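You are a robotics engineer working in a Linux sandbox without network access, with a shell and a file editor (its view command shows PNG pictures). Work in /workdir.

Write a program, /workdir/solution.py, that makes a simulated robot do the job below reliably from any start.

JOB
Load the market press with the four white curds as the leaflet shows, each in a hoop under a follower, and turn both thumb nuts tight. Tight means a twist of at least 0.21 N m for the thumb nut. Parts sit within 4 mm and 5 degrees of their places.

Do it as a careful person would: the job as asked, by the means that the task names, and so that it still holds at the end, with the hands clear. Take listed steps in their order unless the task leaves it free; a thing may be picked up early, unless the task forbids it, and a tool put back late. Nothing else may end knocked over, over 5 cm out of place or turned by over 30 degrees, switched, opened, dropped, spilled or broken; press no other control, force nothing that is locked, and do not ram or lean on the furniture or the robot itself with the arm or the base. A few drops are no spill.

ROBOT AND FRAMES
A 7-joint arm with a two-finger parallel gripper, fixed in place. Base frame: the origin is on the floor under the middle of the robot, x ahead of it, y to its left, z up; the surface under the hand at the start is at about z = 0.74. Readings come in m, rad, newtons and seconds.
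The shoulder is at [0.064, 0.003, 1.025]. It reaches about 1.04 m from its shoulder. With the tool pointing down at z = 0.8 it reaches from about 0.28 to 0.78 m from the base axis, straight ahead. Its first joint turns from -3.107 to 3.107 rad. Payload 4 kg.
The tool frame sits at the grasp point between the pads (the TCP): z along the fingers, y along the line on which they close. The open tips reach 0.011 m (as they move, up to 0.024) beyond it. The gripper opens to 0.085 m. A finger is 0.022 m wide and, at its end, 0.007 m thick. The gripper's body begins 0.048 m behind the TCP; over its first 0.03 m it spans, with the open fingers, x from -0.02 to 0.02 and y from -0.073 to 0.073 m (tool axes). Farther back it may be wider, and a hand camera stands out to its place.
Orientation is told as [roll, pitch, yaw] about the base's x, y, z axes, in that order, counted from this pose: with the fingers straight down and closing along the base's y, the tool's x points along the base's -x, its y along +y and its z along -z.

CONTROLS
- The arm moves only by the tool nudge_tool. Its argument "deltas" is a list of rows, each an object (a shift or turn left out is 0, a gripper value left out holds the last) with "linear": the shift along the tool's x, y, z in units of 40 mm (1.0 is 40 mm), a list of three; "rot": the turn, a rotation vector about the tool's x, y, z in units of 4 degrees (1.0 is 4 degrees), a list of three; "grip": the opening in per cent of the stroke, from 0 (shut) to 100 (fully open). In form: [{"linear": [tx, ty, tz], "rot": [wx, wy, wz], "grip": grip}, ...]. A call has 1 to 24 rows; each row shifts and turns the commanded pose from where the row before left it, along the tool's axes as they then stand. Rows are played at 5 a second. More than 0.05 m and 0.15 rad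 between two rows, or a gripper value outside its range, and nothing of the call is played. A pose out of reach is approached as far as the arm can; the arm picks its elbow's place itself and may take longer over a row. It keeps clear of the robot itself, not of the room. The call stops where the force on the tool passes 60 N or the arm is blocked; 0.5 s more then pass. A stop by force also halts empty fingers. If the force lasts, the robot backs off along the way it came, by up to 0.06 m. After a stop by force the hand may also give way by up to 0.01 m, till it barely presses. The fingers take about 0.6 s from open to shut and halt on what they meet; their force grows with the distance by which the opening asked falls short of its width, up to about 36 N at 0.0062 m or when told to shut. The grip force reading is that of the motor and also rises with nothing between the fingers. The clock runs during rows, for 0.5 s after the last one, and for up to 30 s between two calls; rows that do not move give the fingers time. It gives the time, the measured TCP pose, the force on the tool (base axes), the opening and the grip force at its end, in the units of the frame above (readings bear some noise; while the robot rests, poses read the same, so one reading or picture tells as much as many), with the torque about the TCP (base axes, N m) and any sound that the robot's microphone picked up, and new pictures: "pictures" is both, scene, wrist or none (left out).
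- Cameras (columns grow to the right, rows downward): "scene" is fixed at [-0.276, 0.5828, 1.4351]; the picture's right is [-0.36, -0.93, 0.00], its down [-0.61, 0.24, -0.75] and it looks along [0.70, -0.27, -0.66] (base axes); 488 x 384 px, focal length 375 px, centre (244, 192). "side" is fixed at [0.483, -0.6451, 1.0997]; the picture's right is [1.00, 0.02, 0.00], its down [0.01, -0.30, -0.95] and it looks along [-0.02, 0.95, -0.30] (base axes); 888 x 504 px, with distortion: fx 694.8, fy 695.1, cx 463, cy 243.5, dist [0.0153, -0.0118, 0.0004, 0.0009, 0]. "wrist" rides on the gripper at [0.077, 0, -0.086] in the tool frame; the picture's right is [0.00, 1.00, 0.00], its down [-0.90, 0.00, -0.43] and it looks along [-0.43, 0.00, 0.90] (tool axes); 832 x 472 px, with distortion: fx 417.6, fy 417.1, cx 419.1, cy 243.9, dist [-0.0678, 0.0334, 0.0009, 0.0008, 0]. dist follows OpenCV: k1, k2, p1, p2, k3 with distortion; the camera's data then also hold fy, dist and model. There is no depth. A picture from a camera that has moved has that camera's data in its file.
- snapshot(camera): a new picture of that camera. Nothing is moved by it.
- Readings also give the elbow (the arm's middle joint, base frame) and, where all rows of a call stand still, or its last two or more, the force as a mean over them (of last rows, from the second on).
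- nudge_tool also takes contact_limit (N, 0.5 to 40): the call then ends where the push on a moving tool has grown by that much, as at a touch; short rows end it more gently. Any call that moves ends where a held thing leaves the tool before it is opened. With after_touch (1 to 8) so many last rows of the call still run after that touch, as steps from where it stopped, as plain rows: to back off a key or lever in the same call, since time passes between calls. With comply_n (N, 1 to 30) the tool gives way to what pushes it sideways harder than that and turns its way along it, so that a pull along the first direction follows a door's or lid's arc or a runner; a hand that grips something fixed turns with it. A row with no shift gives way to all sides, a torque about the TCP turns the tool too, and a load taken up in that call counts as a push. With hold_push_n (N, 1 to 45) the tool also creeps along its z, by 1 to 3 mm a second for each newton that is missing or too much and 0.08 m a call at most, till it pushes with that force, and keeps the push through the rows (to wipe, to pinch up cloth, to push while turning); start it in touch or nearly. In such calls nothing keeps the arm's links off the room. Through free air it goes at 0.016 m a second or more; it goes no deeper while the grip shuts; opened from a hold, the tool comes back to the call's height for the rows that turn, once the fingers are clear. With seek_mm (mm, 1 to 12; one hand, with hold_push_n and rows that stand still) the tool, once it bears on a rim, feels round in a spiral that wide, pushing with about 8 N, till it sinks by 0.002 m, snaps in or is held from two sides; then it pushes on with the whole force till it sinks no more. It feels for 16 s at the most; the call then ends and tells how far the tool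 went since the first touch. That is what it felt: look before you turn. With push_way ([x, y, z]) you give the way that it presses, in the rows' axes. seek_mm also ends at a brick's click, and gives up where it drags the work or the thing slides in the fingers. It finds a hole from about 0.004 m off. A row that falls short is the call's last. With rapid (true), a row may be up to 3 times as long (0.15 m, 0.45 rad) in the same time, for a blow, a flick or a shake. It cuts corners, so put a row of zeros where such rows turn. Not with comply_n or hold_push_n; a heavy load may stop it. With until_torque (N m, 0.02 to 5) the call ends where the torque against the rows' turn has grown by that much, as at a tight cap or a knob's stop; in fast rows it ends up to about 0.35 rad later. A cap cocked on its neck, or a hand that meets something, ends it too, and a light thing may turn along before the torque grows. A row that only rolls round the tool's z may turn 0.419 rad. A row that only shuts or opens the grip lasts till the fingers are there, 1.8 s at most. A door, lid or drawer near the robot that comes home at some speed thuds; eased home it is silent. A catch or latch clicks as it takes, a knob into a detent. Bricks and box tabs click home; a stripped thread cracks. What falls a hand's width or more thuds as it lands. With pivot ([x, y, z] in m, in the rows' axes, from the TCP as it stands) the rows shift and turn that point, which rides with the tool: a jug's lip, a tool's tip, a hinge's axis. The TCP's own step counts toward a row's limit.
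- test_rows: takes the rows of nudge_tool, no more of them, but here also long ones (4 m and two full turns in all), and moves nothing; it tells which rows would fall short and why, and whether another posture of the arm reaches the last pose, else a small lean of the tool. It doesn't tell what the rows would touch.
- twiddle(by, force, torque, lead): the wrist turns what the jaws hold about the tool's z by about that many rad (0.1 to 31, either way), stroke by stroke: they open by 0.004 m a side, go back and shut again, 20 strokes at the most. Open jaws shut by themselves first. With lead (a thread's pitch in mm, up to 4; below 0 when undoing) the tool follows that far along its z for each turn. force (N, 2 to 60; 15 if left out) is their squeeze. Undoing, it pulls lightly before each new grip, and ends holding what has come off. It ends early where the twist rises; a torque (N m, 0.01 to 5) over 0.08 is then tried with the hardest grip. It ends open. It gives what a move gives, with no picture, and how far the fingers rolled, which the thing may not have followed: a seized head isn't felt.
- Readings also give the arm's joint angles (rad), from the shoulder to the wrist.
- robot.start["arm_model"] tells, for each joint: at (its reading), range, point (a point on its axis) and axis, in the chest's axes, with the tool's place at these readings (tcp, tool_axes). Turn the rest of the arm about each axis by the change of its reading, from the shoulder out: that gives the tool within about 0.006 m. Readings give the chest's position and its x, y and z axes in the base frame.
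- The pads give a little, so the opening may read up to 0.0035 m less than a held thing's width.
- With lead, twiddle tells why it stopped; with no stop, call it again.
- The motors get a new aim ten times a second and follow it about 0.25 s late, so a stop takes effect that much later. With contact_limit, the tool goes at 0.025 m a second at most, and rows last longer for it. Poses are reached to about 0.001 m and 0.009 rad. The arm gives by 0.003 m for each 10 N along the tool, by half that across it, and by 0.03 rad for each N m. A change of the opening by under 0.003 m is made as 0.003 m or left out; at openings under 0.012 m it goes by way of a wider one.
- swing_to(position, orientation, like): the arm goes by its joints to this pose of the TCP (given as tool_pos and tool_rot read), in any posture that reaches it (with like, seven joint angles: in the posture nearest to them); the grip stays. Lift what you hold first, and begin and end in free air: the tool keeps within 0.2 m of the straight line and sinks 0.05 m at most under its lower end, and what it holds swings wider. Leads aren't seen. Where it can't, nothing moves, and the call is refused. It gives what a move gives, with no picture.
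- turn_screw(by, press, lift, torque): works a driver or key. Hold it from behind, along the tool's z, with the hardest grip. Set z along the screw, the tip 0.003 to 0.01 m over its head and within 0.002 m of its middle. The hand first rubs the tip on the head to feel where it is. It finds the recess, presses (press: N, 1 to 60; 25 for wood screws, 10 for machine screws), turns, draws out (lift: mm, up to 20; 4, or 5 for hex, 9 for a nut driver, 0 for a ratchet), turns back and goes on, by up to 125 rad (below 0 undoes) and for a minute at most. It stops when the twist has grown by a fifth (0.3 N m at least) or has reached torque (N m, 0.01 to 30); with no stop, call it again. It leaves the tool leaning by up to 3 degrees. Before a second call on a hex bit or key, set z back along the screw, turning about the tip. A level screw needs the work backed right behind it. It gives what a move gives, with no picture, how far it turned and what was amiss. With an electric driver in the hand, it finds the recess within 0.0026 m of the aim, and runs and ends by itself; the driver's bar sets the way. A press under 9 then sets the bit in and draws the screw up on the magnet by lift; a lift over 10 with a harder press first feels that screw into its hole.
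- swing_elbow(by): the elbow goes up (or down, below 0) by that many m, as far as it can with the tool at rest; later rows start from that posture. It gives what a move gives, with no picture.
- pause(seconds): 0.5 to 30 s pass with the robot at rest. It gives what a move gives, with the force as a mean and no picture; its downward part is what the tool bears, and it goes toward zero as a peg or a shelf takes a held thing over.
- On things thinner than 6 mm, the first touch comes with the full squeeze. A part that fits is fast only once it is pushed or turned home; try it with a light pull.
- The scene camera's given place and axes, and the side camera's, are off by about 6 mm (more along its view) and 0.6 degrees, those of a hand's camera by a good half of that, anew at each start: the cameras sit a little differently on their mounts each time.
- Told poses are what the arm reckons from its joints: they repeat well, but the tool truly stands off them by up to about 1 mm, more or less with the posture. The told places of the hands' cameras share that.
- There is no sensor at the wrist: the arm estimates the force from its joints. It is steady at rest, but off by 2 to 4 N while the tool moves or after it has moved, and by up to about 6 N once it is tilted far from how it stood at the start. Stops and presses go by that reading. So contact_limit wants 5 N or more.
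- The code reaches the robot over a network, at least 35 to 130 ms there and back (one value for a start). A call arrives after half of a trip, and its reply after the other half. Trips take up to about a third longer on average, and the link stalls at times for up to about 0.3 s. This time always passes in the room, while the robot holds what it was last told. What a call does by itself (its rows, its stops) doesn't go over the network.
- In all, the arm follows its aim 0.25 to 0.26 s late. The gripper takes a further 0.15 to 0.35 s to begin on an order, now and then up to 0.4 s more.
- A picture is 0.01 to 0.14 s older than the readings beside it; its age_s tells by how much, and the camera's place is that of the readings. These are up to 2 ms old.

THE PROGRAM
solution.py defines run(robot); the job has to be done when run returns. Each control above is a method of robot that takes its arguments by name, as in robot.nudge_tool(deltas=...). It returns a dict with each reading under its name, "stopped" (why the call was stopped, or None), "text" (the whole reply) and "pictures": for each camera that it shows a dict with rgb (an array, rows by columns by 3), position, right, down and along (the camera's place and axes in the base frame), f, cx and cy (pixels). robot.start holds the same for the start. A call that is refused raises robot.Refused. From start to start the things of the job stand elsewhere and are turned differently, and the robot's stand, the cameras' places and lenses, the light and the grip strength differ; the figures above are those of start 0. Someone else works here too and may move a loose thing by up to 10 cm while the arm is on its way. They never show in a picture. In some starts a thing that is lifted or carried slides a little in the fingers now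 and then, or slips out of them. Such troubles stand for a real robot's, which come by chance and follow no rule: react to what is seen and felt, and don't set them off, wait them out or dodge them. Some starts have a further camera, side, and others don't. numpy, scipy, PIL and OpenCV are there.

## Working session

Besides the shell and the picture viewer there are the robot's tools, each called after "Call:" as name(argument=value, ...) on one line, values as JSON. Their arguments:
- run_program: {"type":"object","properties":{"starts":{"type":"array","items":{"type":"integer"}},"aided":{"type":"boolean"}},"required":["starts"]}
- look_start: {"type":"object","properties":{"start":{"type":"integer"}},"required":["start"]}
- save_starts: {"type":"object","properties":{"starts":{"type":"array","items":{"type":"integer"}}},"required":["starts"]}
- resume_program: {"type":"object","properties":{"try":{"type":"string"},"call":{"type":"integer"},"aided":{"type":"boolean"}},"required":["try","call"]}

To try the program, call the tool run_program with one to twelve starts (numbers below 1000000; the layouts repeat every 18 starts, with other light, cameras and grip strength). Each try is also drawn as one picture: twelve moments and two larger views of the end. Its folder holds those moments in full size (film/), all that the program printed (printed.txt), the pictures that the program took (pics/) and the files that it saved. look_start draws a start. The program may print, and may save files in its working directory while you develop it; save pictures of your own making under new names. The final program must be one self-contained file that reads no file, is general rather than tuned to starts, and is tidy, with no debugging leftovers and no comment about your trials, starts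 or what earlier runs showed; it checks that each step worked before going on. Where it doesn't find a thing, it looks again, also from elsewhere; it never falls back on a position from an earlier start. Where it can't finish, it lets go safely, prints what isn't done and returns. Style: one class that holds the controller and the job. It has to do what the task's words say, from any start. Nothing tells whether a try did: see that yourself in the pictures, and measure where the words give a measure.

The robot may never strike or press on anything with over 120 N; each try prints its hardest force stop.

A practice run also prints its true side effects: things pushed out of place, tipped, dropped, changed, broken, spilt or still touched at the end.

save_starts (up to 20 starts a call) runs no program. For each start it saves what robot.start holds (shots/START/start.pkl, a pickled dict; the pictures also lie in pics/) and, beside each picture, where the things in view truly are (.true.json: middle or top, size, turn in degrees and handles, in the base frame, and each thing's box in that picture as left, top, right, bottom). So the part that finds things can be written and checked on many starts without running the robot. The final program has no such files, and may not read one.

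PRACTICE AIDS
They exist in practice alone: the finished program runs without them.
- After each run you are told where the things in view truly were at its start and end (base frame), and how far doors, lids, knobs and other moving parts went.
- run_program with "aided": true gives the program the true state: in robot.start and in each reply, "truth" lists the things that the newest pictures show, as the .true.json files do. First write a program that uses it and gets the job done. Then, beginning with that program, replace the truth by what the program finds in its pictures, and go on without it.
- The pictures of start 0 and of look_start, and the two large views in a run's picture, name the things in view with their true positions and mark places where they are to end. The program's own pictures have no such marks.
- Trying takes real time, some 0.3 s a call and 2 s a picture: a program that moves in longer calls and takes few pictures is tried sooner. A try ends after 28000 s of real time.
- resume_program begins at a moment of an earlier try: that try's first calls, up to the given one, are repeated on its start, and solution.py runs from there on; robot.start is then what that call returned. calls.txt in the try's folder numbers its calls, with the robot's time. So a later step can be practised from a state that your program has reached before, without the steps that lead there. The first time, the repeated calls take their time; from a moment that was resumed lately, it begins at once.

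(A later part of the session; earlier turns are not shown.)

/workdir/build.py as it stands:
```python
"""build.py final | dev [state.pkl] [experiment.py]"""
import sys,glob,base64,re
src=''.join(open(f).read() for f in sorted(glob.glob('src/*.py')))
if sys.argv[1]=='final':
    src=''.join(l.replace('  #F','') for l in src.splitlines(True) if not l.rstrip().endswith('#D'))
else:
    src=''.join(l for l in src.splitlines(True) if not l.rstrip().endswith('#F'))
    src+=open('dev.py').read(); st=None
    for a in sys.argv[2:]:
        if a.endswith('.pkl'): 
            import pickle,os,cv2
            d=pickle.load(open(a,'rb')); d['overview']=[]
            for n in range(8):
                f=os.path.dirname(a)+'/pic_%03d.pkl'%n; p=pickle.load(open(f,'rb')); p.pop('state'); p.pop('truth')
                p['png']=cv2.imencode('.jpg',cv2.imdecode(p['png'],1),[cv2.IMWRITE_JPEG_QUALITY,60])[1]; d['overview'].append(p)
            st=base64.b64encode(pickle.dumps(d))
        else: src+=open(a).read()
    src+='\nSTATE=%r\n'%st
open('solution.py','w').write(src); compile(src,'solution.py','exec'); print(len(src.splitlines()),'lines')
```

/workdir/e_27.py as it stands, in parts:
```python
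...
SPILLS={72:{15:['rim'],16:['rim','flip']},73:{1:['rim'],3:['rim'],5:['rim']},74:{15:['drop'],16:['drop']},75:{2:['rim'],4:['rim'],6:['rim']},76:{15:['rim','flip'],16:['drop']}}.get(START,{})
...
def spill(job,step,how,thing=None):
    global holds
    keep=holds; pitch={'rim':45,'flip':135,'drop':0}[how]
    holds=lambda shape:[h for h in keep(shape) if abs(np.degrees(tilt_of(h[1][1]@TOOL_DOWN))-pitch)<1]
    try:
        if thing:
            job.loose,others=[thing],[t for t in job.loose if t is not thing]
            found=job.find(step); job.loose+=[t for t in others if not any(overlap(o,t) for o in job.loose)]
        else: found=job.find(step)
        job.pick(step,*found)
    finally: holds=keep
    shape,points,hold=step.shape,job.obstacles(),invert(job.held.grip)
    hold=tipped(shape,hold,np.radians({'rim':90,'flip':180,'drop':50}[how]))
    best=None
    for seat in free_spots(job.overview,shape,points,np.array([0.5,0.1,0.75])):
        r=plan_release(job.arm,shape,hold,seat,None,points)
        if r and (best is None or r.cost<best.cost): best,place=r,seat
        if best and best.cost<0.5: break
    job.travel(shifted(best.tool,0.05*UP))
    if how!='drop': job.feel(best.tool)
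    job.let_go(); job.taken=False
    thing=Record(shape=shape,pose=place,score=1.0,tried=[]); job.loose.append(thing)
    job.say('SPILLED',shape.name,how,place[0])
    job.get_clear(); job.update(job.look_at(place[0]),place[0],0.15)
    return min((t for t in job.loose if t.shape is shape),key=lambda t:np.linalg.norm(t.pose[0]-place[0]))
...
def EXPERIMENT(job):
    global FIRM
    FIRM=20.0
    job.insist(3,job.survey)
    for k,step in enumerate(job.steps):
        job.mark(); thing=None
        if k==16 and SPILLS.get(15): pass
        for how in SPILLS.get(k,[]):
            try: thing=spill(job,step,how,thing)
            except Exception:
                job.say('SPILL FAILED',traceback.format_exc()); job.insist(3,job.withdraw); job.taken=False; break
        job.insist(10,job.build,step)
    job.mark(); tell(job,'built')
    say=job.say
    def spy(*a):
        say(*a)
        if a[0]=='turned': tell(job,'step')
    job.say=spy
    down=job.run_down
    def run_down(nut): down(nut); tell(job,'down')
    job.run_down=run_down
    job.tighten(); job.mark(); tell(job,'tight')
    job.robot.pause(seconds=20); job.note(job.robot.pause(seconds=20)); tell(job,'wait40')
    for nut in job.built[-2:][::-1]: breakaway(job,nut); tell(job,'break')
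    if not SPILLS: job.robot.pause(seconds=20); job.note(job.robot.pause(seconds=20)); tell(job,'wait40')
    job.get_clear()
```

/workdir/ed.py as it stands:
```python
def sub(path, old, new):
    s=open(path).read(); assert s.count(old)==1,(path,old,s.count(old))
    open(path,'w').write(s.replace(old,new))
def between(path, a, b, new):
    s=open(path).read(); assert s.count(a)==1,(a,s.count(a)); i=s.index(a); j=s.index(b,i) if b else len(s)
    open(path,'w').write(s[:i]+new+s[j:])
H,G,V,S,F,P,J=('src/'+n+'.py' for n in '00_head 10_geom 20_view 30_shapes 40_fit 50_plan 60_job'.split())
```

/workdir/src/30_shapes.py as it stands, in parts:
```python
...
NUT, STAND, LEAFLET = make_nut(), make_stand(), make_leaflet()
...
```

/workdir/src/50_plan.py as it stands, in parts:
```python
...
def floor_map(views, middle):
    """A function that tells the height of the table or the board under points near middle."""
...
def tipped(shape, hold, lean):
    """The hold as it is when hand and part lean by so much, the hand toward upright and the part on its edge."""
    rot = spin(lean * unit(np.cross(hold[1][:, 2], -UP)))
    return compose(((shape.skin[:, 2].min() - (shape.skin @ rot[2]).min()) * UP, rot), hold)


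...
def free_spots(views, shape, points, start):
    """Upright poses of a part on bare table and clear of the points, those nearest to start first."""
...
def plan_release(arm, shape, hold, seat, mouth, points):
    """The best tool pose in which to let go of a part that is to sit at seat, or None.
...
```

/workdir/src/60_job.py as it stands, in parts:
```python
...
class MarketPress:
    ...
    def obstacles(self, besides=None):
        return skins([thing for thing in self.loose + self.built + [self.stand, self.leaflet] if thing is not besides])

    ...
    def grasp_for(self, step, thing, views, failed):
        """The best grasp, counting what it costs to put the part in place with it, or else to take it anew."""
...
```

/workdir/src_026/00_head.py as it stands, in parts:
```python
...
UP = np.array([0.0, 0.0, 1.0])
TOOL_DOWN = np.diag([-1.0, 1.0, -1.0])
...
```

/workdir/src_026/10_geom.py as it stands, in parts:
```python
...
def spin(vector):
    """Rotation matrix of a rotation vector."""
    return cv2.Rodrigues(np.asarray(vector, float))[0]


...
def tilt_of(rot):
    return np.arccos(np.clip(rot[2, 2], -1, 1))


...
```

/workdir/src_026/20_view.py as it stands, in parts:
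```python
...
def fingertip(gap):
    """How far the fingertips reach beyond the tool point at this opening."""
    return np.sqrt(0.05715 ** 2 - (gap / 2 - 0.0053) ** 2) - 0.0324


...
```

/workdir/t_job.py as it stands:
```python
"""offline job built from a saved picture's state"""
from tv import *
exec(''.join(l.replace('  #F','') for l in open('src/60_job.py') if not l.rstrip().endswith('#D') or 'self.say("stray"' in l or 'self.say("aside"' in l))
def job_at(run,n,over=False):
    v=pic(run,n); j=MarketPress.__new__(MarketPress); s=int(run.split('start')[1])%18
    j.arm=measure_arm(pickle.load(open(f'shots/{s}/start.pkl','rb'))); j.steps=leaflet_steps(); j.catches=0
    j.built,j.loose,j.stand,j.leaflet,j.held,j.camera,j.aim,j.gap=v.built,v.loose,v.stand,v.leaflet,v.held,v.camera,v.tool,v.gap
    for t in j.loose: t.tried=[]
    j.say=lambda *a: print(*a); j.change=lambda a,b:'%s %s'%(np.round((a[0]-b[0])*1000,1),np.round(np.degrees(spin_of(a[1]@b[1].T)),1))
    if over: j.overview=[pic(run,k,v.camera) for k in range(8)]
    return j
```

```bash
cd /workdir; python3 - <<'E'
from t_job import *
import tv
j=job_at('026_start68',230,over=True)
for k,pitch,lean,pose in ((15,45,90,(np.array([.398,.409,.760]),np.eye(3))),(15,135,180,(np.array([.55,.1,.755]),spin([np.pi/2,0,0]))),(15,0,50,(np.array([.398,.409,.760]),np.eye(3))),(1,45,90,(np.array([.398,.409,.777]),np.eye(3))),(3,45,90,(np.array([.398,.409,.769]),np.eye(3))),(5,45,90,(np.array([.398,.409,.765]),np.eye(3)))):
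    step=j.steps[k]; keepb=j.built; j.built=keepb[:k]; j.loose=[]
    keep=tv.holds; tv.holds=lambda shape:[h for h in keep(shape) if abs(np.degrees(tilt_of(h[1][1]@TOOL_DOWN))-pitch)<1]
    t=Record(shape=step.shape,pose=pose,tried=[],score=1); g=j.grasp_for(step,t,j.overview,[]); tv.holds=keep
    print(step.shape.name,pitch,g and (g.cost,g.hold[0]))
    if g:
        h=g.hold if pitch else (g.hold[0],g.hold[1]@spin([0,0.01,0]))
        hold=tipped(step.shape,h,np.radians(lean)); pts=j.obstacles()
        rs=[plan_release(j.arm,step.shape,hold,seat,None,pts) for seat in free_spots(j.overview,step.shape,pts,np.array([0.5,0.1,0.75]))[:5]]
        print('   ',[r and (round(r.cost,2),round(np.degrees(tilt_of(r.tool[1]@g.hold[1].T)))) for r in rs])
    j.built=keepb
E
```

```text
thumb nut 45 (np.float64(6.166368097637272), array([-0.01,  0.  ,  0.02]))
    [(np.float64(0.34), 90), (np.float64(0.35), 90), (np.float64(0.28), 90), (np.float64(0.26), 90), (np.float64(0.23), 90)]
thumb nut 135 None
thumb nut 0 (np.float64(0.0018189755720121993), array([0.  , 0.  , 0.02]))
    [(np.float64(0.08), 49), (np.float64(0.15), 49), (np.float64(0.1), 49), (np.float64(0.11), 49), (np.float64(0.14), 49)]
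hoop 45 (np.float64(1.6669709989069097), array([-0.01,  0.  ,  0.02]))
    [(np.float64(0.34), 90), (np.float64(0.31), 90), (np.float64(0.38), 90), (np.float64(0.34), 90), (np.float64(0.31), 90)]
curd 45 (np.float64(1.6667107514354336), array([-0.01,  0.  ,  0.02]))
    [(np.float64(0.32), 90), (np.float64(0.31), 90), (np.float64(0.24), 90), (np.float64(0.2), 90), (np.float64(0.28), 90)]
follower 45 (np.float64(1.6667271094064773), array([-0.01,  0.  ,  0.02]))
    [(np.float64(0.32), 90), (np.float64(0.34), 90), (np.float64(0.24), 90), (np.float64(0.19), 90), (np.float64(0.28), 90)]
```

```bash
cd /workdir; python3 - <<'E'
from ed import *
sub('e_27.py',"""    try:
        if thing:""","""    if how=='flip':
        rot=TOOL_DOWN@spin([0,np.radians(120),0]); h=(np.array([0,0,-0.009])-rot[:,2]*(fingertip(0.03)-0.008),rot); holds=lambda shape:[(0.0,h,h)]
    try:
        if thing:""")
sub('e_27.py',"'flip':180","'flip':165")
sub('e_27.py',"    hold=tipped(","    if how=='drop': hold=(hold[0],hold[1]@spin([0,0.03,0]))\n    hold=tipped(")
sub('e_27.py',"        if k==16 and SPILLS.get(15): pass\n","")
from t_job import *
import tv
j=job_at('026_start68',230,over=True); step=j.steps[15]; j.built=j.built[:15]; j.loose=[]
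rot=TOOL_DOWN@spin([0,np.radians(120),0]); h=(np.array([0,0,-0.009])-rot[:,2]*(fingertip(0.03)-0.008),rot); tv.holds=lambda shape:[(0.0,h,h)]
for yaw in (0,1.5,3,4.5):
    t=Record(shape=NUT,pose=(np.array([.55,.1,.7545]),spin(yaw*UP)@spin([np.pi/2,0,0])),tried=[],score=1); g=j.grasp_for(step,t,j.overview,[]); print(g and g.cost)
hold=tipped(NUT,h,np.radians(165)); pts=j.obstacles()
print([r and (round(r.cost,2),round(np.degrees(tilt_of(r.tool[1]@h[1].T)))) for r in [plan_release(j.arm,NUT,hold,seat,None,pts) for seat in free_spots(j.overview,NUT,pts,np.array([0.5,0.1,0.75]))[:5]]])
E
python3 build.py dev e_27.py && python3 chk.py
```

```text
None
None
None
None
[(np.float64(0.07), 165), (np.float64(0.13), 165), (np.float64(0.09), 165), (np.float64(0.1), 165), (np.float64(0.2), 165)]
1793 lines
undefined set()
unused defs ['__getattr__']
unknown self. set()
long lines [310, 700, 770, 1050, 1171, 1191, 1264, 1270, 1301, 1334, 1361, 1474, 1484, 1517, 1567, 1670, 1685, 1687, 1689, 1691, 1692, 1694, 1701, 1716, 1725, 1733, 1765]
```

```bash
cd /workdir; python3 - <<'E'
from t_job import *
import tv
j=job_at('026_start68',230,over=True); step=j.steps[15]; j.built=j.built[:15]; j.loose=[]
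rot=TOOL_DOWN@spin([0,np.radians(120),0]); h=(np.array([0,0,-0.009])-rot[:,2]*(fingertip(0.03)-0.008),rot); tv.holds=lambda shape:[(0.0,h,h)]
for yaw in (0,1.5,3,4.5):
    t=Record(shape=NUT,pose=(np.array([.53,.19,.7545]),spin(yaw*UP)@spin([np.pi/2,0,0])),tried=[],score=1); g=j.grasp_for(step,t,j.overview,[]); print(g and g.cost)
print(floor_map(j.overview,np.array([.53,.19,.75]))(np.array([[.53,.19,0],[.55,.1,0]])))
E
```

```text
4.314704700523289
None
None
None
[0.74 0.74]
```

```bash
cd /workdir; python3 - <<'E'
from ed import *
sub('e_27.py',"    for seat in free_spots(job.overview,shape,points,np.array([0.5,0.1,0.75])):","""    wide=Record(**{**vars(shape),'half':shape.half+0.03})
    for seat in free_spots(job.overview,wide,points,np.array([0.5,0.1,0.75]))+free_spots(job.overview,shape,points,np.array([0.5,0.1,0.75])):""")
from t_job import *
import tv
j=job_at('026_start68',230,over=True); step=j.steps[15]; j.built=j.built[:15]; j.loose=[]
rot=TOOL_DOWN@spin([0,np.radians(120),0]); h=(np.array([0,0,-0.009])-rot[:,2]*(fingertip(0.03)-0.008),rot); tv.holds=lambda shape:[(0.0,h,h)]
wide=Record(**{**vars(NUT),'half':NUT.half+0.03}); sp=free_spots(j.overview,wide,j.obstacles(),np.array([0.5,0.1,0.75])); print(len(sp),sp[0][0])
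for yaw in (0,1.5,3,4.5):
    t=Record(shape=NUT,pose=(np.r_[sp[0][0][:2],.7545],spin(yaw*UP)@spin([np.pi/2,0,0])),tried=[],score=1); g=j.grasp_for(step,t,j.overview,[]); print(g and g.cost)
E
python3 build.py dev e_27.py
```

```text
34 [0.57 0.01 0.75]
4.56190164496715
None
4.115406244805179
None
1794 lines
```

```bash
cd /workdir; python3 - <<'E'
from ed import *
between('e_27.py',"        rot=TOOL_DOWN@spin([0,np.radians(120),0])","    try:\n        if thing","""        hs=[(np.array([0,0,-0.009])-rot[:,2]*(fingertip(0.03)-0.008),rot) for rot in (TOOL_DOWN@spin([0,np.radians(a),0]) for a in (120,-120))]
        holds=lambda shape:[(0.0,h,h) for h in hs]
""")
E
python3 build.py dev e_27.py; sed -n 14,30p e_27.py
```

```text
1795 lines
    except Exception: job.say('TRUE failed',traceback.format_exc().splitlines()[-1],str(job.robot.truth)[:300])
def spill(job,step,how,thing=None):
    global holds
    keep=holds; pitch={'rim':45,'flip':135,'drop':0}[how]
    holds=lambda shape:[h for h in keep(shape) if abs(np.degrees(tilt_of(h[1][1]@TOOL_DOWN))-pitch)<1]
    if how=='flip':
        hs=[(np.array([0,0,-0.009])-rot[:,2]*(fingertip(0.03)-0.008),rot) for rot in (TOOL_DOWN@spin([0,np.radians(a),0]) for a in (120,-120))]
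        holds=lambda shape:[(0.0,h,h) for h in hs]
    try:
        if thing:
            job.loose,others=[thing],[t for t in job.loose if t is not thing]
            found=job.find(step); job.loose+=[t for t in others if not any(overlap(o,t) for o in job.loose)]
        else: found=job.find(step)
        job.pick(step,*found)
    finally: holds=keep
    shape,points,hold=step.shape,job.obstacles(),invert(job.held.grip)
    if how=='drop': hold=(hold[0],hold[1]@spin([0,0.03,0]))
```

Call:
run_program(starts=[72,73,74,75,76,59,62,35,38,54,77,78], aided=true)

```text
start 72: the program ran to its end; ended at 565 s after 301 calls; force stops 0; side effects: none; picture: runs/027_start72/film.png
truly, at the start (base frame, m): press stand middle [0.432, 0.246, 0.85], turned 142.0 degrees; drain plank middle [0.684, 0.037, 0.76], turned 45.0 degrees; cheese hoop middle [0.245, 0.637, 0.777], turned -50.0 degrees; white curd middle [0.546, -0.007, 0.769], turned -132.0 degrees; wooden follower middle [0.37, 0.47, 0.765], turned 17.0 degrees; cheese hoop middle [0.169, 0.567, 0.777], turned -47.0 degrees; white curd middle [0.52, 0.055, 0.769], turned 143.0 degrees; wooden follower middle [0.289, 0.439, 0.765], turned -47.0 degrees; drain plank middle [0.745, -0.024, 0.76], turned 45.0 degrees; cheese hoop middle [0.347, 0.583, 0.774], turned 95.0 degrees; white curd middle [0.628, 0.097, 0.769], turned -101.0 degrees; wooden follower middle [0.242, 0.369, 0.765], turned -133.0 degrees; cheese hoop middle [0.214, 0.501, 0.777], turned -121.0 degrees; white curd middle [0.645, 0.217, 0.765], turned -20.0 degrees; wooden follower middle [0.166, 0.444, 0.765], turned -47.0 degrees; pressing bar middle [0.113, 0.395, 0.76], turned -47.0 degrees
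truly, at the end (base frame, m): press stand middle [0.432, 0.246, 0.85], turned 142.0 degrees; drain plank middle [0.684, 0.037, 0.76], turned 45.0 degrees; cheese hoop middle [0.245, 0.637, 0.777], turned -50.0 degrees; white curd middle [0.546, -0.007, 0.769], turned -132.0 degrees; wooden follower middle [0.37, 0.47, 0.765], turned 17.0 degrees; cheese hoop middle [0.169, 0.567, 0.777], turned -47.0 degrees; white curd middle [0.52, 0.055, 0.769], turned 143.0 degrees; wooden follower middle [0.289, 0.439, 0.765], turned -47.0 degrees; drain plank middle [0.499, 0.401, 0.75], turned 120.0 degrees; cheese hoop middle [0.347, 0.583, 0.774], turned 95.0 degrees; white curd middle [0.628, 0.097, 0.769], turned -101.0 degrees; wooden follower middle [0.242, 0.369, 0.765], turned -133.0 degrees; cheese hoop middle [0.214, 0.501, 0.777], turned -121.0 degrees; white curd middle [0.645, 0.217, 0.765], turned -20.0 degrees; wooden follower middle [0.166, 0.444, 0.765], turned -47.0 degrees; pressing bar middle [0.113, 0.395, 0.76], turned -47.0 degrees
Trying again: the plank had to be set down for a new hold.
Trying again: the plank had to be set down for a new hold.
Trying again: the plank had to be set down for a new hold.
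Trying again: the plank had to be set down for a new hold.
Trying again: the plank had to be set down for a new hold.
Trying again: the plank had to be set down for a new hold.
Trying again: the plank had to be set down for a new hold.
Trying again: the plank had to be set down for a new hold.
Trying again: the plank had to be set down for a new hold.
RuntimeError: the plank had to be set down for a new hold

start 73: the program ran to its end; ended at 1998 s after 1298 calls; force stops 0; side effects: none; picture: runs/027_start73/film.png
truly, at the start (base frame, m): press stand middle [0.43, 0.305, 0.85], turned -130.0 degrees; drain plank middle [0.67, 0.041, 0.76], turned 37.0 degrees; cheese hoop middle [0.22, 0.674, 0.773], turned -82.0 degrees; white curd middle [0.617, -0.082, 0.769], turned 36.0 degrees; wooden follower middle [0.396, 0.539, 0.765], turned 89.0 degrees; cheese hoop middle [0.191, 0.549, 0.777], turned -38.0 degrees; white curd middle [0.58, 0.095, 0.769], turned -53.0 degrees; wooden follower middle [0.329, 0.44, 0.765], turned -38.0 degrees; drain plank middle [0.789, 0.026, 0.76], turned -138.0 degrees; cheese hoop middle [0.335, 0.589, 0.777], turned -132.0 degrees; white curd middle [0.642, 0.142, 0.769], turned -53.0 degrees; wooden follower middle [0.281, 0.356, 0.765], turned 65.0 degrees; cheese hoop middle [0.088, 0.513, 0.773], turned -144.0 degrees; white curd middle [0.508, 0.073, 0.769], turned 146.0 degrees; wooden follower middle [0.206, 0.427, 0.765], turned -38.0 degrees; pressing bar middle [0.161, 0.371, 0.76], turned -38.0 degrees
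truly, at the end (base frame, m): press stand middle [0.43, 0.305, 0.85], turned -130.0 degrees; drain plank middle [0.43, 0.305, 0.759], turned 50.0 degrees; cheese hoop middle [0.403, 0.273, 0.878], turned 7.0 degrees; white curd middle [0.457, 0.337, 0.876], turned 87.0 degrees; wooden follower middle [0.403, 0.273, 0.91], turned 68.0 degrees; cheese hoop middle [0.456, 0.337, 0.878], turned 168.0 degrees; white curd middle [0.457, 0.336, 0.788], turned 28.0 degrees; wooden follower middle [0.403, 0.273, 0.822], turned -89.0 degrees; drain plank middle [0.43, 0.305, 0.847], turned -130.0 degrees; cheese hoop middle [0.404, 0.273, 0.79], turned 148.0 degrees; white curd middle [0.403, 0.273, 0.876], turned -23.0 degrees; wooden follower middle [0.457, 0.337, 0.822], turned 95.0 degrees; cheese hoop middle [0.457, 0.337, 0.79], turned -17.0 degrees; white curd middle [0.403, 0.273, 0.788], turned 145.0 degrees; wooden follower middle [0.491, 0.15, 0.764], turned 20.0 degrees; pressing bar middle [0.161, 0.371, 0.76], turned -38.0 degrees
Trying again: the plank is not where it was.
Trying again: no follower was found.
Trying again: no follower was found.
Trying again: no follower was found.
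Trying again: no follower was found.
Trying again: no follower was found.
Trying again: no follower was found.
Trying again: no follower was found.
Trying again: no follower was found.
Trying again: no follower was found.
RuntimeError: no follower was found

start 74: the program ran to its end; ended at 1130 s after 927 calls; force stops 0; side effects: qp nut0 is still touched; picture: runs/027_start74/film.png
truly, at the start (base frame, m): press stand middle [0.493, -0.011, 0.85], turned -26.0 degrees; drain plank middle [0.443, -0.339, 0.76], turned 1.0 degrees; cheese hoop middle [0.581, 0.386, 0.777], turned 117.0 degrees; white curd middle [0.324, -0.245, 0.769], turned -89.0 degrees; wooden follower middle [0.607, 0.165, 0.762], turned -83.0 degrees; cheese hoop middle [0.488, 0.354, 0.777], turned -96.0 degrees; white curd middle [0.402, -0.243, 0.769], turned -89.0 degrees; wooden follower middle [0.525, 0.167, 0.765], turned -79.0 degrees; drain plank middle [0.446, -0.426, 0.76], turned 1.0 degrees; cheese hoop middle [0.565, 0.258, 0.777], turned -96.0 degrees; white curd middle [0.474, -0.265, 0.769], turned -49.0 degrees; wooden follower middle [0.386, 0.187, 0.765], turned -96.0 degrees; cheese hoop middle [0.48, 0.267, 0.777], turned -96.0 degrees; white curd middle [0.587, -0.22, 0.769], turned -33.0 degrees; wooden follower middle [0.378, 0.262, 0.765], turned 100.0 degrees; pressing bar middle [0.322, 0.282, 0.76], turned -96.0 degrees
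truly, at the end (base frame, m): press stand middle [0.493, -0.011, 0.85], turned -26.0 degrees; drain plank middle [0.493, -0.011, 0.759], turned -26.0 degrees; cheese hoop middle [0.532, -0.03, 0.878], turned 81.0 degrees; white curd middle [0.531, -0.03, 0.876], turned -56.0 degrees; wooden follower middle [0.456, 0.007, 0.91], turned -69.0 degrees; cheese hoop middle [0.456, 0.008, 0.79], turned -112.0 degrees; white curd middle [0.456, 0.007, 0.876], turned -46.0 degrees; wooden follower middle [0.53, -0.029, 0.822], turned -86.0 degrees; drain plank middle [0.493, -0.012, 0.847], turned -26.0 degrees; cheese hoop middle [0.53, -0.029, 0.79], turned -21.0 degrees; white curd middle [0.456, 0.009, 0.788], turned -82.0 degrees; wooden follower middle [0.456, 0.009, 0.822], turned 148.0 degrees; cheese hoop middle [0.456, 0.007, 0.878], turned -111.0 degrees; white curd middle [0.531, -0.028, 0.788], turned 3.0 degrees; wooden follower middle [0.532, -0.03, 0.91], turned 73.0 degrees; pressing bar middle [0.494, -0.011, 0.935], turned 153.0 degrees
Trying again: the thumb nut had to be set down for a new hold.
Trying again: there is no room to set the thumb nut down.
Trying again: there is no room to set the thumb nut down.
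Trying again: there is no room to set the thumb nut down.
Trying again: there is no room to set the thumb nut down.
Trying again: there is no room to set the thumb nut down.
Trying again: there is no room to set the thumb nut down.
Trying again: there is no room to set the thumb nut down.
Trying again: there is no room to set the thumb nut down.
Trying again: there is no room to set the thumb nut down.
RuntimeError: there is no room to set the thumb nut down

start 75: the program ran to its end; ended at 2129 s after 1373 calls; force stops 0; side effects: none; picture: runs/027_start75/film.png
truly, at the start (base frame, m): press stand middle [0.461, -0.074, 0.85], turned -61.0 degrees; drain plank middle [0.544, -0.401, 0.76], turned -176.0 degrees; cheese hoop middle [0.519, 0.349, 0.777], turned -147.0 degrees; white curd middle [0.313, -0.277, 0.769], turned -26.0 degrees; wooden follower middle [0.57, 0.127, 0.762], turned 40.0 degrees; cheese hoop middle [0.434, 0.323, 0.777], turned -90.0 degrees; white curd middle [0.297, -0.401, 0.769], turned 143.0 degrees; wooden follower middle [0.255, 0.376, 0.761], turned -169.0 degrees; drain plank middle [0.426, -0.483, 0.76], turned 5.0 degrees; cheese hoop middle [0.572, 0.242, 0.774], turned 78.0 degrees; white curd middle [0.402, -0.306, 0.769], turned 8.0 degrees; wooden follower middle [0.367, 0.139, 0.765], turned 156.0 degrees; cheese hoop middle [0.434, 0.235, 0.777], turned -90.0 degrees; white curd middle [0.573, -0.304, 0.766], turned -27.0 degrees; wooden follower middle [0.348, 0.235, 0.765], turned -90.0 degrees; pressing bar middle [0.251, 0.174, 0.758], turned 100.0 degrees
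truly, at the end (base frame, m): press stand middle [0.461, -0.074, 0.85], turned -60.0 degrees; drain plank middle [0.462, -0.074, 0.847], turned 120.0 degrees; cheese hoop middle [0.442, -0.037, 0.79], turned 161.0 degrees; white curd middle [0.442, -0.036, 0.788], turned 4.0 degrees; wooden follower middle [0.483, -0.11, 0.822], turned -3.0 degrees; cheese hoop middle [0.482, -0.11, 0.79], turned -63.0 degrees; white curd middle [0.482, -0.11, 0.788], turned -178.0 degrees; wooden follower middle [0.482, -0.11, 0.91], turned 70.0 degrees; drain plank middle [0.462, -0.074, 0.759], turned -61.0 degrees; cheese hoop middle [0.483, -0.11, 0.878], turned 45.0 degrees; white curd middle [0.442, -0.039, 0.876], turned 167.0 degrees; wooden follower middle [0.663, 0.273, 0.764], turned 20.0 degrees; cheese hoop middle [0.441, -0.038, 0.878], turned -76.0 degrees; white curd middle [0.483, -0.11, 0.876], turned -37.0 degrees; wooden follower middle [0.442, -0.037, 0.822], turned -140.0 degrees; pressing bar middle [0.25, 0.174, 0.758], turned 100.0 degrees
Trying again: no follower was found.
Trying again: no follower was found.
Trying again: no follower was found.
Trying again: no follower was found.
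Trying again: no follower was found.
Trying again: no follower was found.
Trying again: no follower was found.
Trying again: no follower was found.
Trying again: no follower was found.
RuntimeError: no follower was found

start 76: the program ran to its end; ended at 1724 s after 1239 calls; force stops 0; side effects: none; picture: runs/027_start76/film.png
truly, at the start (base frame, m): press stand middle [0.419, 0.441, 0.85], turned -117.0 degrees; drain plank middle [0.749, 0.313, 0.76], turned 50.0 degrees; cheese hoop middle [0.25, 0.811, 0.777], turned 171.0 degrees; white curd middle [0.458, 0.169, 0.766], turned 9.0 degrees; wooden follower middle [0.341, 0.641, 0.765], turned -53.0 degrees; cheese hoop middle [0.158, 0.759, 0.777], turned -143.0 degrees; white curd middle [0.502, 0.256, 0.769], turned -157.0 degrees; wooden follower middle [0.273, 0.589, 0.765], turned -53.0 degrees; drain plank middle [0.639, 0.109, 0.76], turned 172.0 degrees; cheese hoop middle [0.288, 0.711, 0.777], turned -53.0 degrees; white curd middle [0.576, 0.325, 0.769], turned -50.0 degrees; wooden follower middle [0.217, 0.513, 0.765], turned 173.0 degrees; cheese hoop middle [0.217, 0.645, 0.777], turned -50.0 degrees; white curd middle [0.629, 0.378, 0.769], turned 103.0 degrees; wooden follower middle [0.151, 0.607, 0.765], turned -53.0 degrees; pressing bar middle [0.094, 0.563, 0.76], turned -53.0 degrees
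truly, at the end (base frame, m): press stand middle [0.42, 0.441, 0.85], turned -117.0 degrees; drain plank middle [0.42, 0.441, 0.847], turned 63.0 degrees; cheese hoop middle [0.401, 0.403, 0.878], turned 67.0 degrees; white curd middle [0.438, 0.478, 0.876], turned 103.0 degrees; wooden follower middle [0.438, 0.477, 0.822], turned -20.0 degrees; cheese hoop middle [0.438, 0.478, 0.878], turned -155.0 degrees; white curd middle [0.4, 0.404, 0.788], turned -163.0 degrees; wooden follower middle [0.4, 0.405, 0.822], turned -100.0 degrees; drain plank middle [0.419, 0.441, 0.759], turned -117.0 degrees; cheese hoop middle [0.438, 0.478, 0.79], turned -59.0 degrees; white curd middle [0.439, 0.476, 0.788], turned 25.0 degrees; wooden follower middle [0.439, 0.479, 0.91], turned 154.0 degrees; cheese hoop middle [0.4, 0.404, 0.79], turned -47.0 degrees; white curd middle [0.4, 0.403, 0.876], turned 140.0 degrees; wooden follower middle [0.402, 0.403, 0.91], turned -69.0 degrees; pressing bar middle [0.419, 0.442, 0.935], turned -117.0 degrees
Trying again: the follower is not where it was.
Trying again: the thumb nut had to be set down for a new hold.

start 59: the program ran to its end; ended at 1695 s after 1272 calls; force stops 0; side effects: none; picture: runs/027_start59/film.png
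truly, at the start (base frame, m): press stand middle [0.365, 0.404, 0.85], turned -132.0 degrees; drain plank middle [0.621, 0.122, 0.76], turned 49.0 degrees; cheese hoop middle [0.143, 0.712, 0.777], turned 91.0 degrees; white curd middle [0.404, 0.106, 0.766], turned -178.0 degrees; wooden follower middle [0.332, 0.576, 0.765], turned 130.0 degrees; cheese hoop middle [0.048, 0.657, 0.774], turned 179.0 degrees; white curd middle [0.534, 0.131, 0.769], turned -114.0 degrees; wooden follower middle [0.227, 0.509, 0.765], turned -44.0 degrees; drain plank middle [0.705, 0.091, 0.76], turned -128.0 degrees; cheese hoop middle [0.278, 0.659, 0.773], turned 172.0 degrees; white curd middle [0.558, 0.236, 0.769], turned 26.0 degrees; wooden follower middle [0.191, 0.444, 0.765], turned 166.0 degrees; cheese hoop middle [0.164, 0.57, 0.777], turned -44.0 degrees; white curd middle [0.631, 0.292, 0.769], turned 79.0 degrees; wooden follower middle [0.116, 0.492, 0.765], turned -150.0 degrees; pressing bar middle [0.054, 0.457, 0.76], turned -44.0 degrees
truly, at the end (base frame, m): press stand middle [0.365, 0.404, 0.85], turned -132.0 degrees; drain plank middle [0.365, 0.405, 0.847], turned 48.0 degrees; cheese hoop middle [0.393, 0.436, 0.79], turned -61.0 degrees; white curd middle [0.392, 0.437, 0.876], turned -26.0 degrees; wooden follower middle [0.392, 0.435, 0.822], turned 158.0 degrees; cheese hoop middle [0.336, 0.373, 0.878], turned -127.0 degrees; white curd middle [0.336, 0.372, 0.876], turned -65.0 degrees; wooden follower middle [0.337, 0.375, 0.822], turned -106.0 degrees; drain plank middle [0.365, 0.405, 0.759], turned -132.0 degrees; cheese hoop middle [0.392, 0.436, 0.878], turned 171.0 degrees; white curd middle [0.392, 0.435, 0.788], turned 84.0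 degrees; wooden follower middle [0.336, 0.373, 0.91], turned 155.0 degrees; cheese hoop middle [0.336, 0.375, 0.79], turned -121.0 degrees; white curd middle [0.335, 0.376, 0.788], turned 56.0 degrees; wooden follower middle [0.392, 0.437, 0.91], turned 179.0 degrees; pressing bar middle [0.365, 0.405, 0.935], turned -132.0 degrees
Trying again: the plank is not where it was.
Trying again: the curd slipped in the fingers.
Trying again: the thumb nut slipped in the fingers.
Trying again: the thumb nut slipped out of the fingers.

start 62: the program ran to its end; ended at 1809 s after 1306 calls; force stops 0; side effects: none; picture: runs/027_start62/film.png
truly, at the start (base frame, m): press stand middle [0.454, 0.308, 0.85], turned 43.0 degrees; drain plank middle [0.684, 0.037, 0.76], turned 45.0 degrees; cheese hoop middle [0.266, 0.647, 0.777], turned 27.0 degrees; white curd middle [0.478, 0.006, 0.764], turned 63.0 degrees; wooden follower middle [0.359, 0.509, 0.765], turned 38.0 degrees; cheese hoop middle [0.152, 0.601, 0.777], turned 93.0 degrees; white curd middle [0.588, 0.078, 0.769], turned -45.0 degrees; wooden follower middle [0.32, 0.402, 0.762], turned -149.0 degrees; drain plank middle [0.812, 0.038, 0.76], turned 47.0 degrees; cheese hoop middle [0.292, 0.56, 0.777], turned -49.0 degrees; white curd middle [0.63, 0.204, 0.765], turned 58.0 degrees; wooden follower middle [0.219, 0.381, 0.765], turned -49.0 degrees; cheese hoop middle [0.227, 0.504, 0.777], turned -49.0 degrees; white curd middle [0.704, 0.247, 0.765], turned -105.0 degrees; wooden follower middle [0.15, 0.445, 0.765], turned 42.0 degrees; pressing bar middle [0.107, 0.401, 0.76], turned -49.0 degrees
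truly, at the end (base frame, m): press stand middle [0.45, 0.302, 0.85], turned 45.0 degrees; drain plank middle [0.449, 0.303, 0.759], turned -136.0 degrees; cheese hoop middle [0.418, 0.274, 0.878], turned -31.0 degrees; white curd middle [0.421, 0.274, 0.788], turned 11.0 degrees; wooden follower middle [0.475, 0.331, 0.822], turned 19.0 degrees; cheese hoop middle [0.419, 0.274, 0.79], turned 14.0 degrees; white curd middle [0.478, 0.329, 0.788], turned -37.0 degrees; wooden follower middle [0.417, 0.274, 0.909], turned 159.0 degrees; drain plank middle [0.447, 0.302, 0.847], turned 45.0 degrees; cheese hoop middle [0.467, 0.328, 0.884], turned -106.0 degrees; white curd middle [0.42, 0.274, 0.875], turned 146.0 degrees; wooden follower middle [0.418, 0.273, 0.822], turned -114.0 degrees; cheese hoop middle [0.477, 0.331, 0.793], turned 55.0 degrees; white curd middle [0.465, 0.328, 0.876], turned -101.0 degrees; wooden follower middle [0.469, 0.328, 0.909], turned 8.0 degrees; pressing bar middle [0.45, 0.304, 0.934], turned -135.0 degrees
Trying again: the curd is not where it was.
Trying again: the curd slipped in the fingers.

start 35: the program ran to its end; ended at 1774 s after 1338 calls; force stops 0; side effects: none; picture: runs/027_start35/film.png
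truly, at the start (base frame, m): press stand middle [0.468, 0.406, 0.85], turned -92.0 degrees; drain plank middle [0.689, 0.191, 0.76], turned 45.0 degrees; cheese hoop middle [0.256, 0.822, 0.777], turned -84.0 degrees; white curd middle [0.587, 0.251, 0.769], turned 43.0 degrees; wooden follower middle [0.366, 0.662, 0.765], turned -54.0 degrees; cheese hoop middle [0.191, 0.736, 0.777], turned -42.0 degrees; white curd middle [0.568, 0.082, 0.765], turned -126.0 degrees; wooden follower middle [0.321, 0.617, 0.765], turned -42.0 degrees; drain plank middle [0.777, 0.12, 0.76], turned -119.0 degrees; cheese hoop middle [0.314, 0.74, 0.777], turned -42.0 degrees; white curd middle [0.649, 0.287, 0.769], turned -45.0 degrees; wooden follower middle [0.263, 0.554, 0.765], turned -42.0 degrees; cheese hoop middle [0.256, 0.677, 0.777], turned -42.0 degrees; white curd middle [0.51, 0.174, 0.769], turned 88.0 degrees; wooden follower middle [0.198, 0.613, 0.765], turned -42.0 degrees; pressing bar middle [0.149, 0.56, 0.76], turned -42.0 degrees
truly, at the end (base frame, m): press stand middle [0.468, 0.406, 0.85], turned -92.0 degrees; drain plank middle [0.469, 0.407, 0.759], turned 88.0 degrees; cheese hoop middle [0.469, 0.448, 0.878], turned -116.0 degrees; white curd middle [0.47, 0.448, 0.788], turned 60.0 degrees; wooden follower middle [0.469, 0.448, 0.91], turned -65.0 degrees; cheese hoop middle [0.471, 0.448, 0.79], turned -38.0 degrees; white curd middle [0.468, 0.449, 0.876], turned -124.0 degrees; wooden follower middle [0.471, 0.448, 0.822], turned -63.0 degrees; drain plank middle [0.469, 0.406, 0.847], turned -91.0 degrees; cheese hoop middle [0.468, 0.364, 0.878], turned -143.0 degrees; white curd middle [0.468, 0.364, 0.876], turned -28.0 degrees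; wooden follower middle [0.468, 0.364, 0.822], turned -74.0 degrees; cheese hoop middle [0.467, 0.364, 0.79], turned 175.0 degrees; white curd middle [0.467, 0.364, 0.788], turned 106.0 degrees; wooden follower middle [0.469, 0.365, 0.909], turned -93.0 degrees; pressing bar middle [0.47, 0.405, 0.934], turned 89.0 degrees
Trying again: the thumb nut slipped in the fingers.
Trying again: the thumb nut slipped out of the fingers.

start 38: the program ran to its end; ended at 1644 s after 1211 calls; force stops 0; side effects: none; picture: runs/027_start38/film.png
truly, at the start (base frame, m): press stand middle [0.493, -0.011, 0.85], turned -26.0 degrees; drain plank middle [0.443, -0.339, 0.76], turned 1.0 degrees; cheese hoop middle [0.581, 0.386, 0.777], turned 117.0 degrees; white curd middle [0.324, -0.245, 0.769], turned -89.0 degrees; wooden follower middle [0.607, 0.165, 0.762], turned -83.0 degrees; cheese hoop middle [0.488, 0.354, 0.777], turned -96.0 degrees; white curd middle [0.402, -0.243, 0.769], turned -89.0 degrees; wooden follower middle [0.525, 0.167, 0.765], turned -79.0 degrees; drain plank middle [0.446, -0.426, 0.76], turned 1.0 degrees; cheese hoop middle [0.565, 0.258, 0.777], turned -96.0 degrees; white curd middle [0.474, -0.265, 0.769], turned -49.0 degrees; wooden follower middle [0.386, 0.187, 0.765], turned -96.0 degrees; cheese hoop middle [0.48, 0.267, 0.777], turned -96.0 degrees; white curd middle [0.587, -0.22, 0.769], turned -33.0 degrees; wooden follower middle [0.378, 0.262, 0.765], turned 100.0 degrees; pressing bar middle [0.322, 0.282, 0.76], turned -96.0 degrees
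truly, at the end (base frame, m): press stand middle [0.493, -0.011, 0.85], turned -26.0 degrees; drain plank middle [0.493, -0.011, 0.759], turned -26.0 degrees; cheese hoop middle [0.456, 0.007, 0.878], turned 112.0 degrees; white curd middle [0.455, 0.008, 0.875], turned -47.0 degrees; wooden follower middle [0.455, 0.007, 0.909], turned -70.0 degrees; cheese hoop middle [0.531, -0.03, 0.79], turned -30.0 degrees; white curd middle [0.529, -0.029, 0.876], turned -56.0 degrees; wooden follower middle [0.531, -0.031, 0.822], turned -85.0 degrees; drain plank middle [0.493, -0.011, 0.847], turned -26.0 degrees; cheese hoop middle [0.456, 0.008, 0.79], turned -101.0 degrees; white curd middle [0.456, 0.008, 0.788], turned -4.0 degrees; wooden follower middle [0.457, 0.008, 0.822], turned 148.0 degrees; cheese hoop middle [0.53, -0.029, 0.878], turned -116.0 degrees; white curd middle [0.531, -0.032, 0.788], turned 3.0 degrees; wooden follower middle [0.53, -0.029, 0.909], turned 73.0 degrees; pressing bar middle [0.493, -0.012, 0.934], turned 153.0 degrees
Trying again: the thumb nut had to be set down for a new hold.

start 54: the program ran to its end; ended at 1674 s after 1200 calls; force stops 0; side effects: none; picture: runs/027_start54/film.png
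truly, at the start (base frame, m): press stand middle [0.432, 0.246, 0.85], turned 142.0 degrees; drain plank middle [0.684, 0.037, 0.76], turned 45.0 degrees; cheese hoop middle [0.245, 0.637, 0.777], turned -50.0 degrees; white curd middle [0.546, -0.007, 0.769], turned -132.0 degrees; wooden follower middle [0.37, 0.47, 0.765], turned 17.0 degrees; cheese hoop middle [0.169, 0.567, 0.777], turned -47.0 degrees; white curd middle [0.52, 0.055, 0.769], turned 143.0 degrees; wooden follower middle [0.289, 0.439, 0.765], turned -47.0 degrees; drain plank middle [0.745, -0.024, 0.76], turned 45.0 degrees; cheese hoop middle [0.347, 0.583, 0.774], turned 95.0 degrees; white curd middle [0.628, 0.098, 0.769], turned -101.0 degrees; wooden follower middle [0.242, 0.369, 0.765], turned -132.0 degrees; cheese hoop middle [0.214, 0.501, 0.777], turned -120.0 degrees; white curd middle [0.645, 0.217, 0.765], turned -20.0 degrees; wooden follower middle [0.166, 0.444, 0.765], turned -47.0 degrees; pressing bar middle [0.113, 0.395, 0.76], turned -47.0 degrees
truly, at the end (base frame, m): press stand middle [0.431, 0.246, 0.85], turned 142.0 degrees; drain plank middle [0.432, 0.245, 0.847], turned -38.0 degrees; cheese hoop middle [0.466, 0.22, 0.878], turned -96.0 degrees; white curd middle [0.465, 0.221, 0.876], turned -100.0 degrees; wooden follower middle [0.466, 0.22, 0.91], turned -8.0 degrees; cheese hoop middle [0.463, 0.222, 0.79], turned -25.0 degrees; white curd middle [0.399, 0.273, 0.788], turned -91.0 degrees; wooden follower middle [0.464, 0.221, 0.822], turned -106.0 degrees; drain plank middle [0.431, 0.248, 0.759], turned -38.0 degrees; cheese hoop middle [0.399, 0.271, 0.878], turned 151.0 degrees; white curd middle [0.463, 0.223, 0.788], turned -106.0 degrees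; wooden follower middle [0.398, 0.271, 0.91], turned 178.0 degrees; cheese hoop middle [0.398, 0.273, 0.79], turned 178.0 degrees; white curd middle [0.397, 0.271, 0.876], turned 36.0 degrees; wooden follower middle [0.399, 0.273, 0.822], turned -25.0 degrees; pressing bar middle [0.43, 0.245, 0.935], turned 142.0 degrees
Trying again: the plank caught on the tip of a rod.

start 77: the program ran to its end; ended at 1824 s after 1374 calls; force stops 0; side effects: none; picture: runs/027_start77/film.png
truly, at the start (base frame, m): press stand middle [0.365, 0.404, 0.85], turned -132.0 degrees; drain plank middle [0.621, 0.122, 0.76], turned 49.0 degrees; cheese hoop middle [0.143, 0.712, 0.777], turned 91.0 degrees; white curd middle [0.404, 0.106, 0.766], turned -178.0 degrees; wooden follower middle [0.332, 0.576, 0.765], turned 130.0 degrees; cheese hoop middle [0.048, 0.657, 0.774], turned 179.0 degrees; white curd middle [0.534, 0.131, 0.769], turned -114.0 degrees; wooden follower middle [0.227, 0.509, 0.765], turned -44.0 degrees; drain plank middle [0.705, 0.091, 0.76], turned -128.0 degrees; cheese hoop middle [0.278, 0.659, 0.773], turned 172.0 degrees; white curd middle [0.558, 0.236, 0.769], turned 26.0 degrees; wooden follower middle [0.191, 0.444, 0.765], turned 166.0 degrees; cheese hoop middle [0.164, 0.57, 0.777], turned -44.0 degrees; white curd middle [0.631, 0.292, 0.769], turned 79.0 degrees; wooden follower middle [0.116, 0.492, 0.765], turned -150.0 degrees; pressing bar middle [0.054, 0.457, 0.76], turned -44.0 degrees
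truly, at the end (base frame, m): press stand middle [0.365, 0.404, 0.85], turned -132.0 degrees; drain plank middle [0.365, 0.405, 0.759], turned 48.0 degrees; cheese hoop middle [0.393, 0.436, 0.79], turned 68.0 degrees; white curd middle [0.394, 0.436, 0.876], turned -134.0 degrees; wooden follower middle [0.337, 0.372, 0.91], turned 129.0 degrees; cheese hoop middle [0.338, 0.373, 0.878], turned -130.0 degrees; white curd middle [0.393, 0.435, 0.788], turned -46.0 degrees; wooden follower middle [0.338, 0.374, 0.822], turned -111.0 degrees; drain plank middle [0.366, 0.404, 0.847], turned -132.0 degrees; cheese hoop middle [0.394, 0.436, 0.878], turned 169.0 degrees; white curd middle [0.337, 0.372, 0.876], turned 63.0 degrees; wooden follower middle [0.394, 0.435, 0.822], turned -174.0 degrees; cheese hoop middle [0.338, 0.374, 0.79], turned -116.0 degrees; white curd middle [0.337, 0.374, 0.788], turned 57.0 degrees; wooden follower middle [0.395, 0.436, 0.91], turned 177.0 degrees; pressing bar middle [0.364, 0.405, 0.935], turned -132.0 degrees
Trying again: the arm did not get through (stopped in row 2: the arm was blocked (arm near the robot's body); the commanded pose is now the measured one).
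Trying again: the curd slipped out of the fingers.
Trying again: the curd is not where it was.
Trying again: the follower is not between the fingers.

start 78: the program ran to its end; ended at 1719 s after 1310 calls; force stops 0; side effects: none; picture: runs/027_start78/film.png
truly, at the start (base frame, m): press stand middle [0.414, 0.394, 0.85], turned -50.0 degrees; drain plank middle [0.648, 0.159, 0.76], turned 41.0 degrees; cheese hoop middle [0.227, 0.758, 0.777], turned -74.0 degrees; white curd middle [0.454, 0.16, 0.769], turned -92.0 degrees; wooden follower middle [0.384, 0.612, 0.765], turned 122.0 degrees; cheese hoop middle [0.147, 0.669, 0.777], turned -44.0 degrees; white curd middle [0.548, 0.184, 0.769], turned 13.0 degrees; wooden follower middle [0.262, 0.524, 0.765], turned 51.0 degrees; drain plank middle [0.705, 0.093, 0.76], turned 41.0 degrees; cheese hoop middle [0.285, 0.647, 0.777], turned -40.0 degrees; white curd middle [0.614, 0.258, 0.769], turned -49.0 degrees; wooden follower middle [0.214, 0.484, 0.765], turned -44.0 degrees; cheese hoop middle [0.211, 0.607, 0.777], turned -44.0 degrees; white curd middle [0.645, 0.357, 0.767], turned -20.0 degrees; wooden follower middle [0.151, 0.546, 0.765], turned -44.0 degrees; pressing bar middle [0.101, 0.494, 0.76], turned -44.0 degrees
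truly, at the end (base frame, m): press stand middle [0.413, 0.396, 0.85], turned -50.0 degrees; drain plank middle [0.413, 0.396, 0.847], turned 130.0 degrees; cheese hoop middle [0.385, 0.43, 0.878], turned -88.0 degrees; white curd middle [0.387, 0.426, 0.788], turned -23.0 degrees; wooden follower middle [0.442, 0.361, 0.822], turned 50.0 degrees; cheese hoop middle [0.387, 0.427, 0.791], turned 167.0 degrees; white curd middle [0.442, 0.365, 0.788], turned -20.0 degrees; wooden follower middle [0.389, 0.426, 0.822], turned 71.0 degrees; drain plank middle [0.413, 0.396, 0.759], turned 130.0 degrees; cheese hoop middle [0.439, 0.365, 0.878], turned 5.0 degrees; white curd middle [0.439, 0.365, 0.876], turned -11.0 degrees; wooden follower middle [0.385, 0.431, 0.909], turned -66.0 degrees; cheese hoop middle [0.441, 0.363, 0.793], turned -26.0 degrees; white curd middle [0.384, 0.431, 0.875], turned -63.0 degrees; wooden follower middle [0.439, 0.366, 0.909], turned -65.0 degrees; pressing bar middle [0.414, 0.397, 0.934], turned -50.0 degrees
Trying again: the follower is not between the fingers.
```

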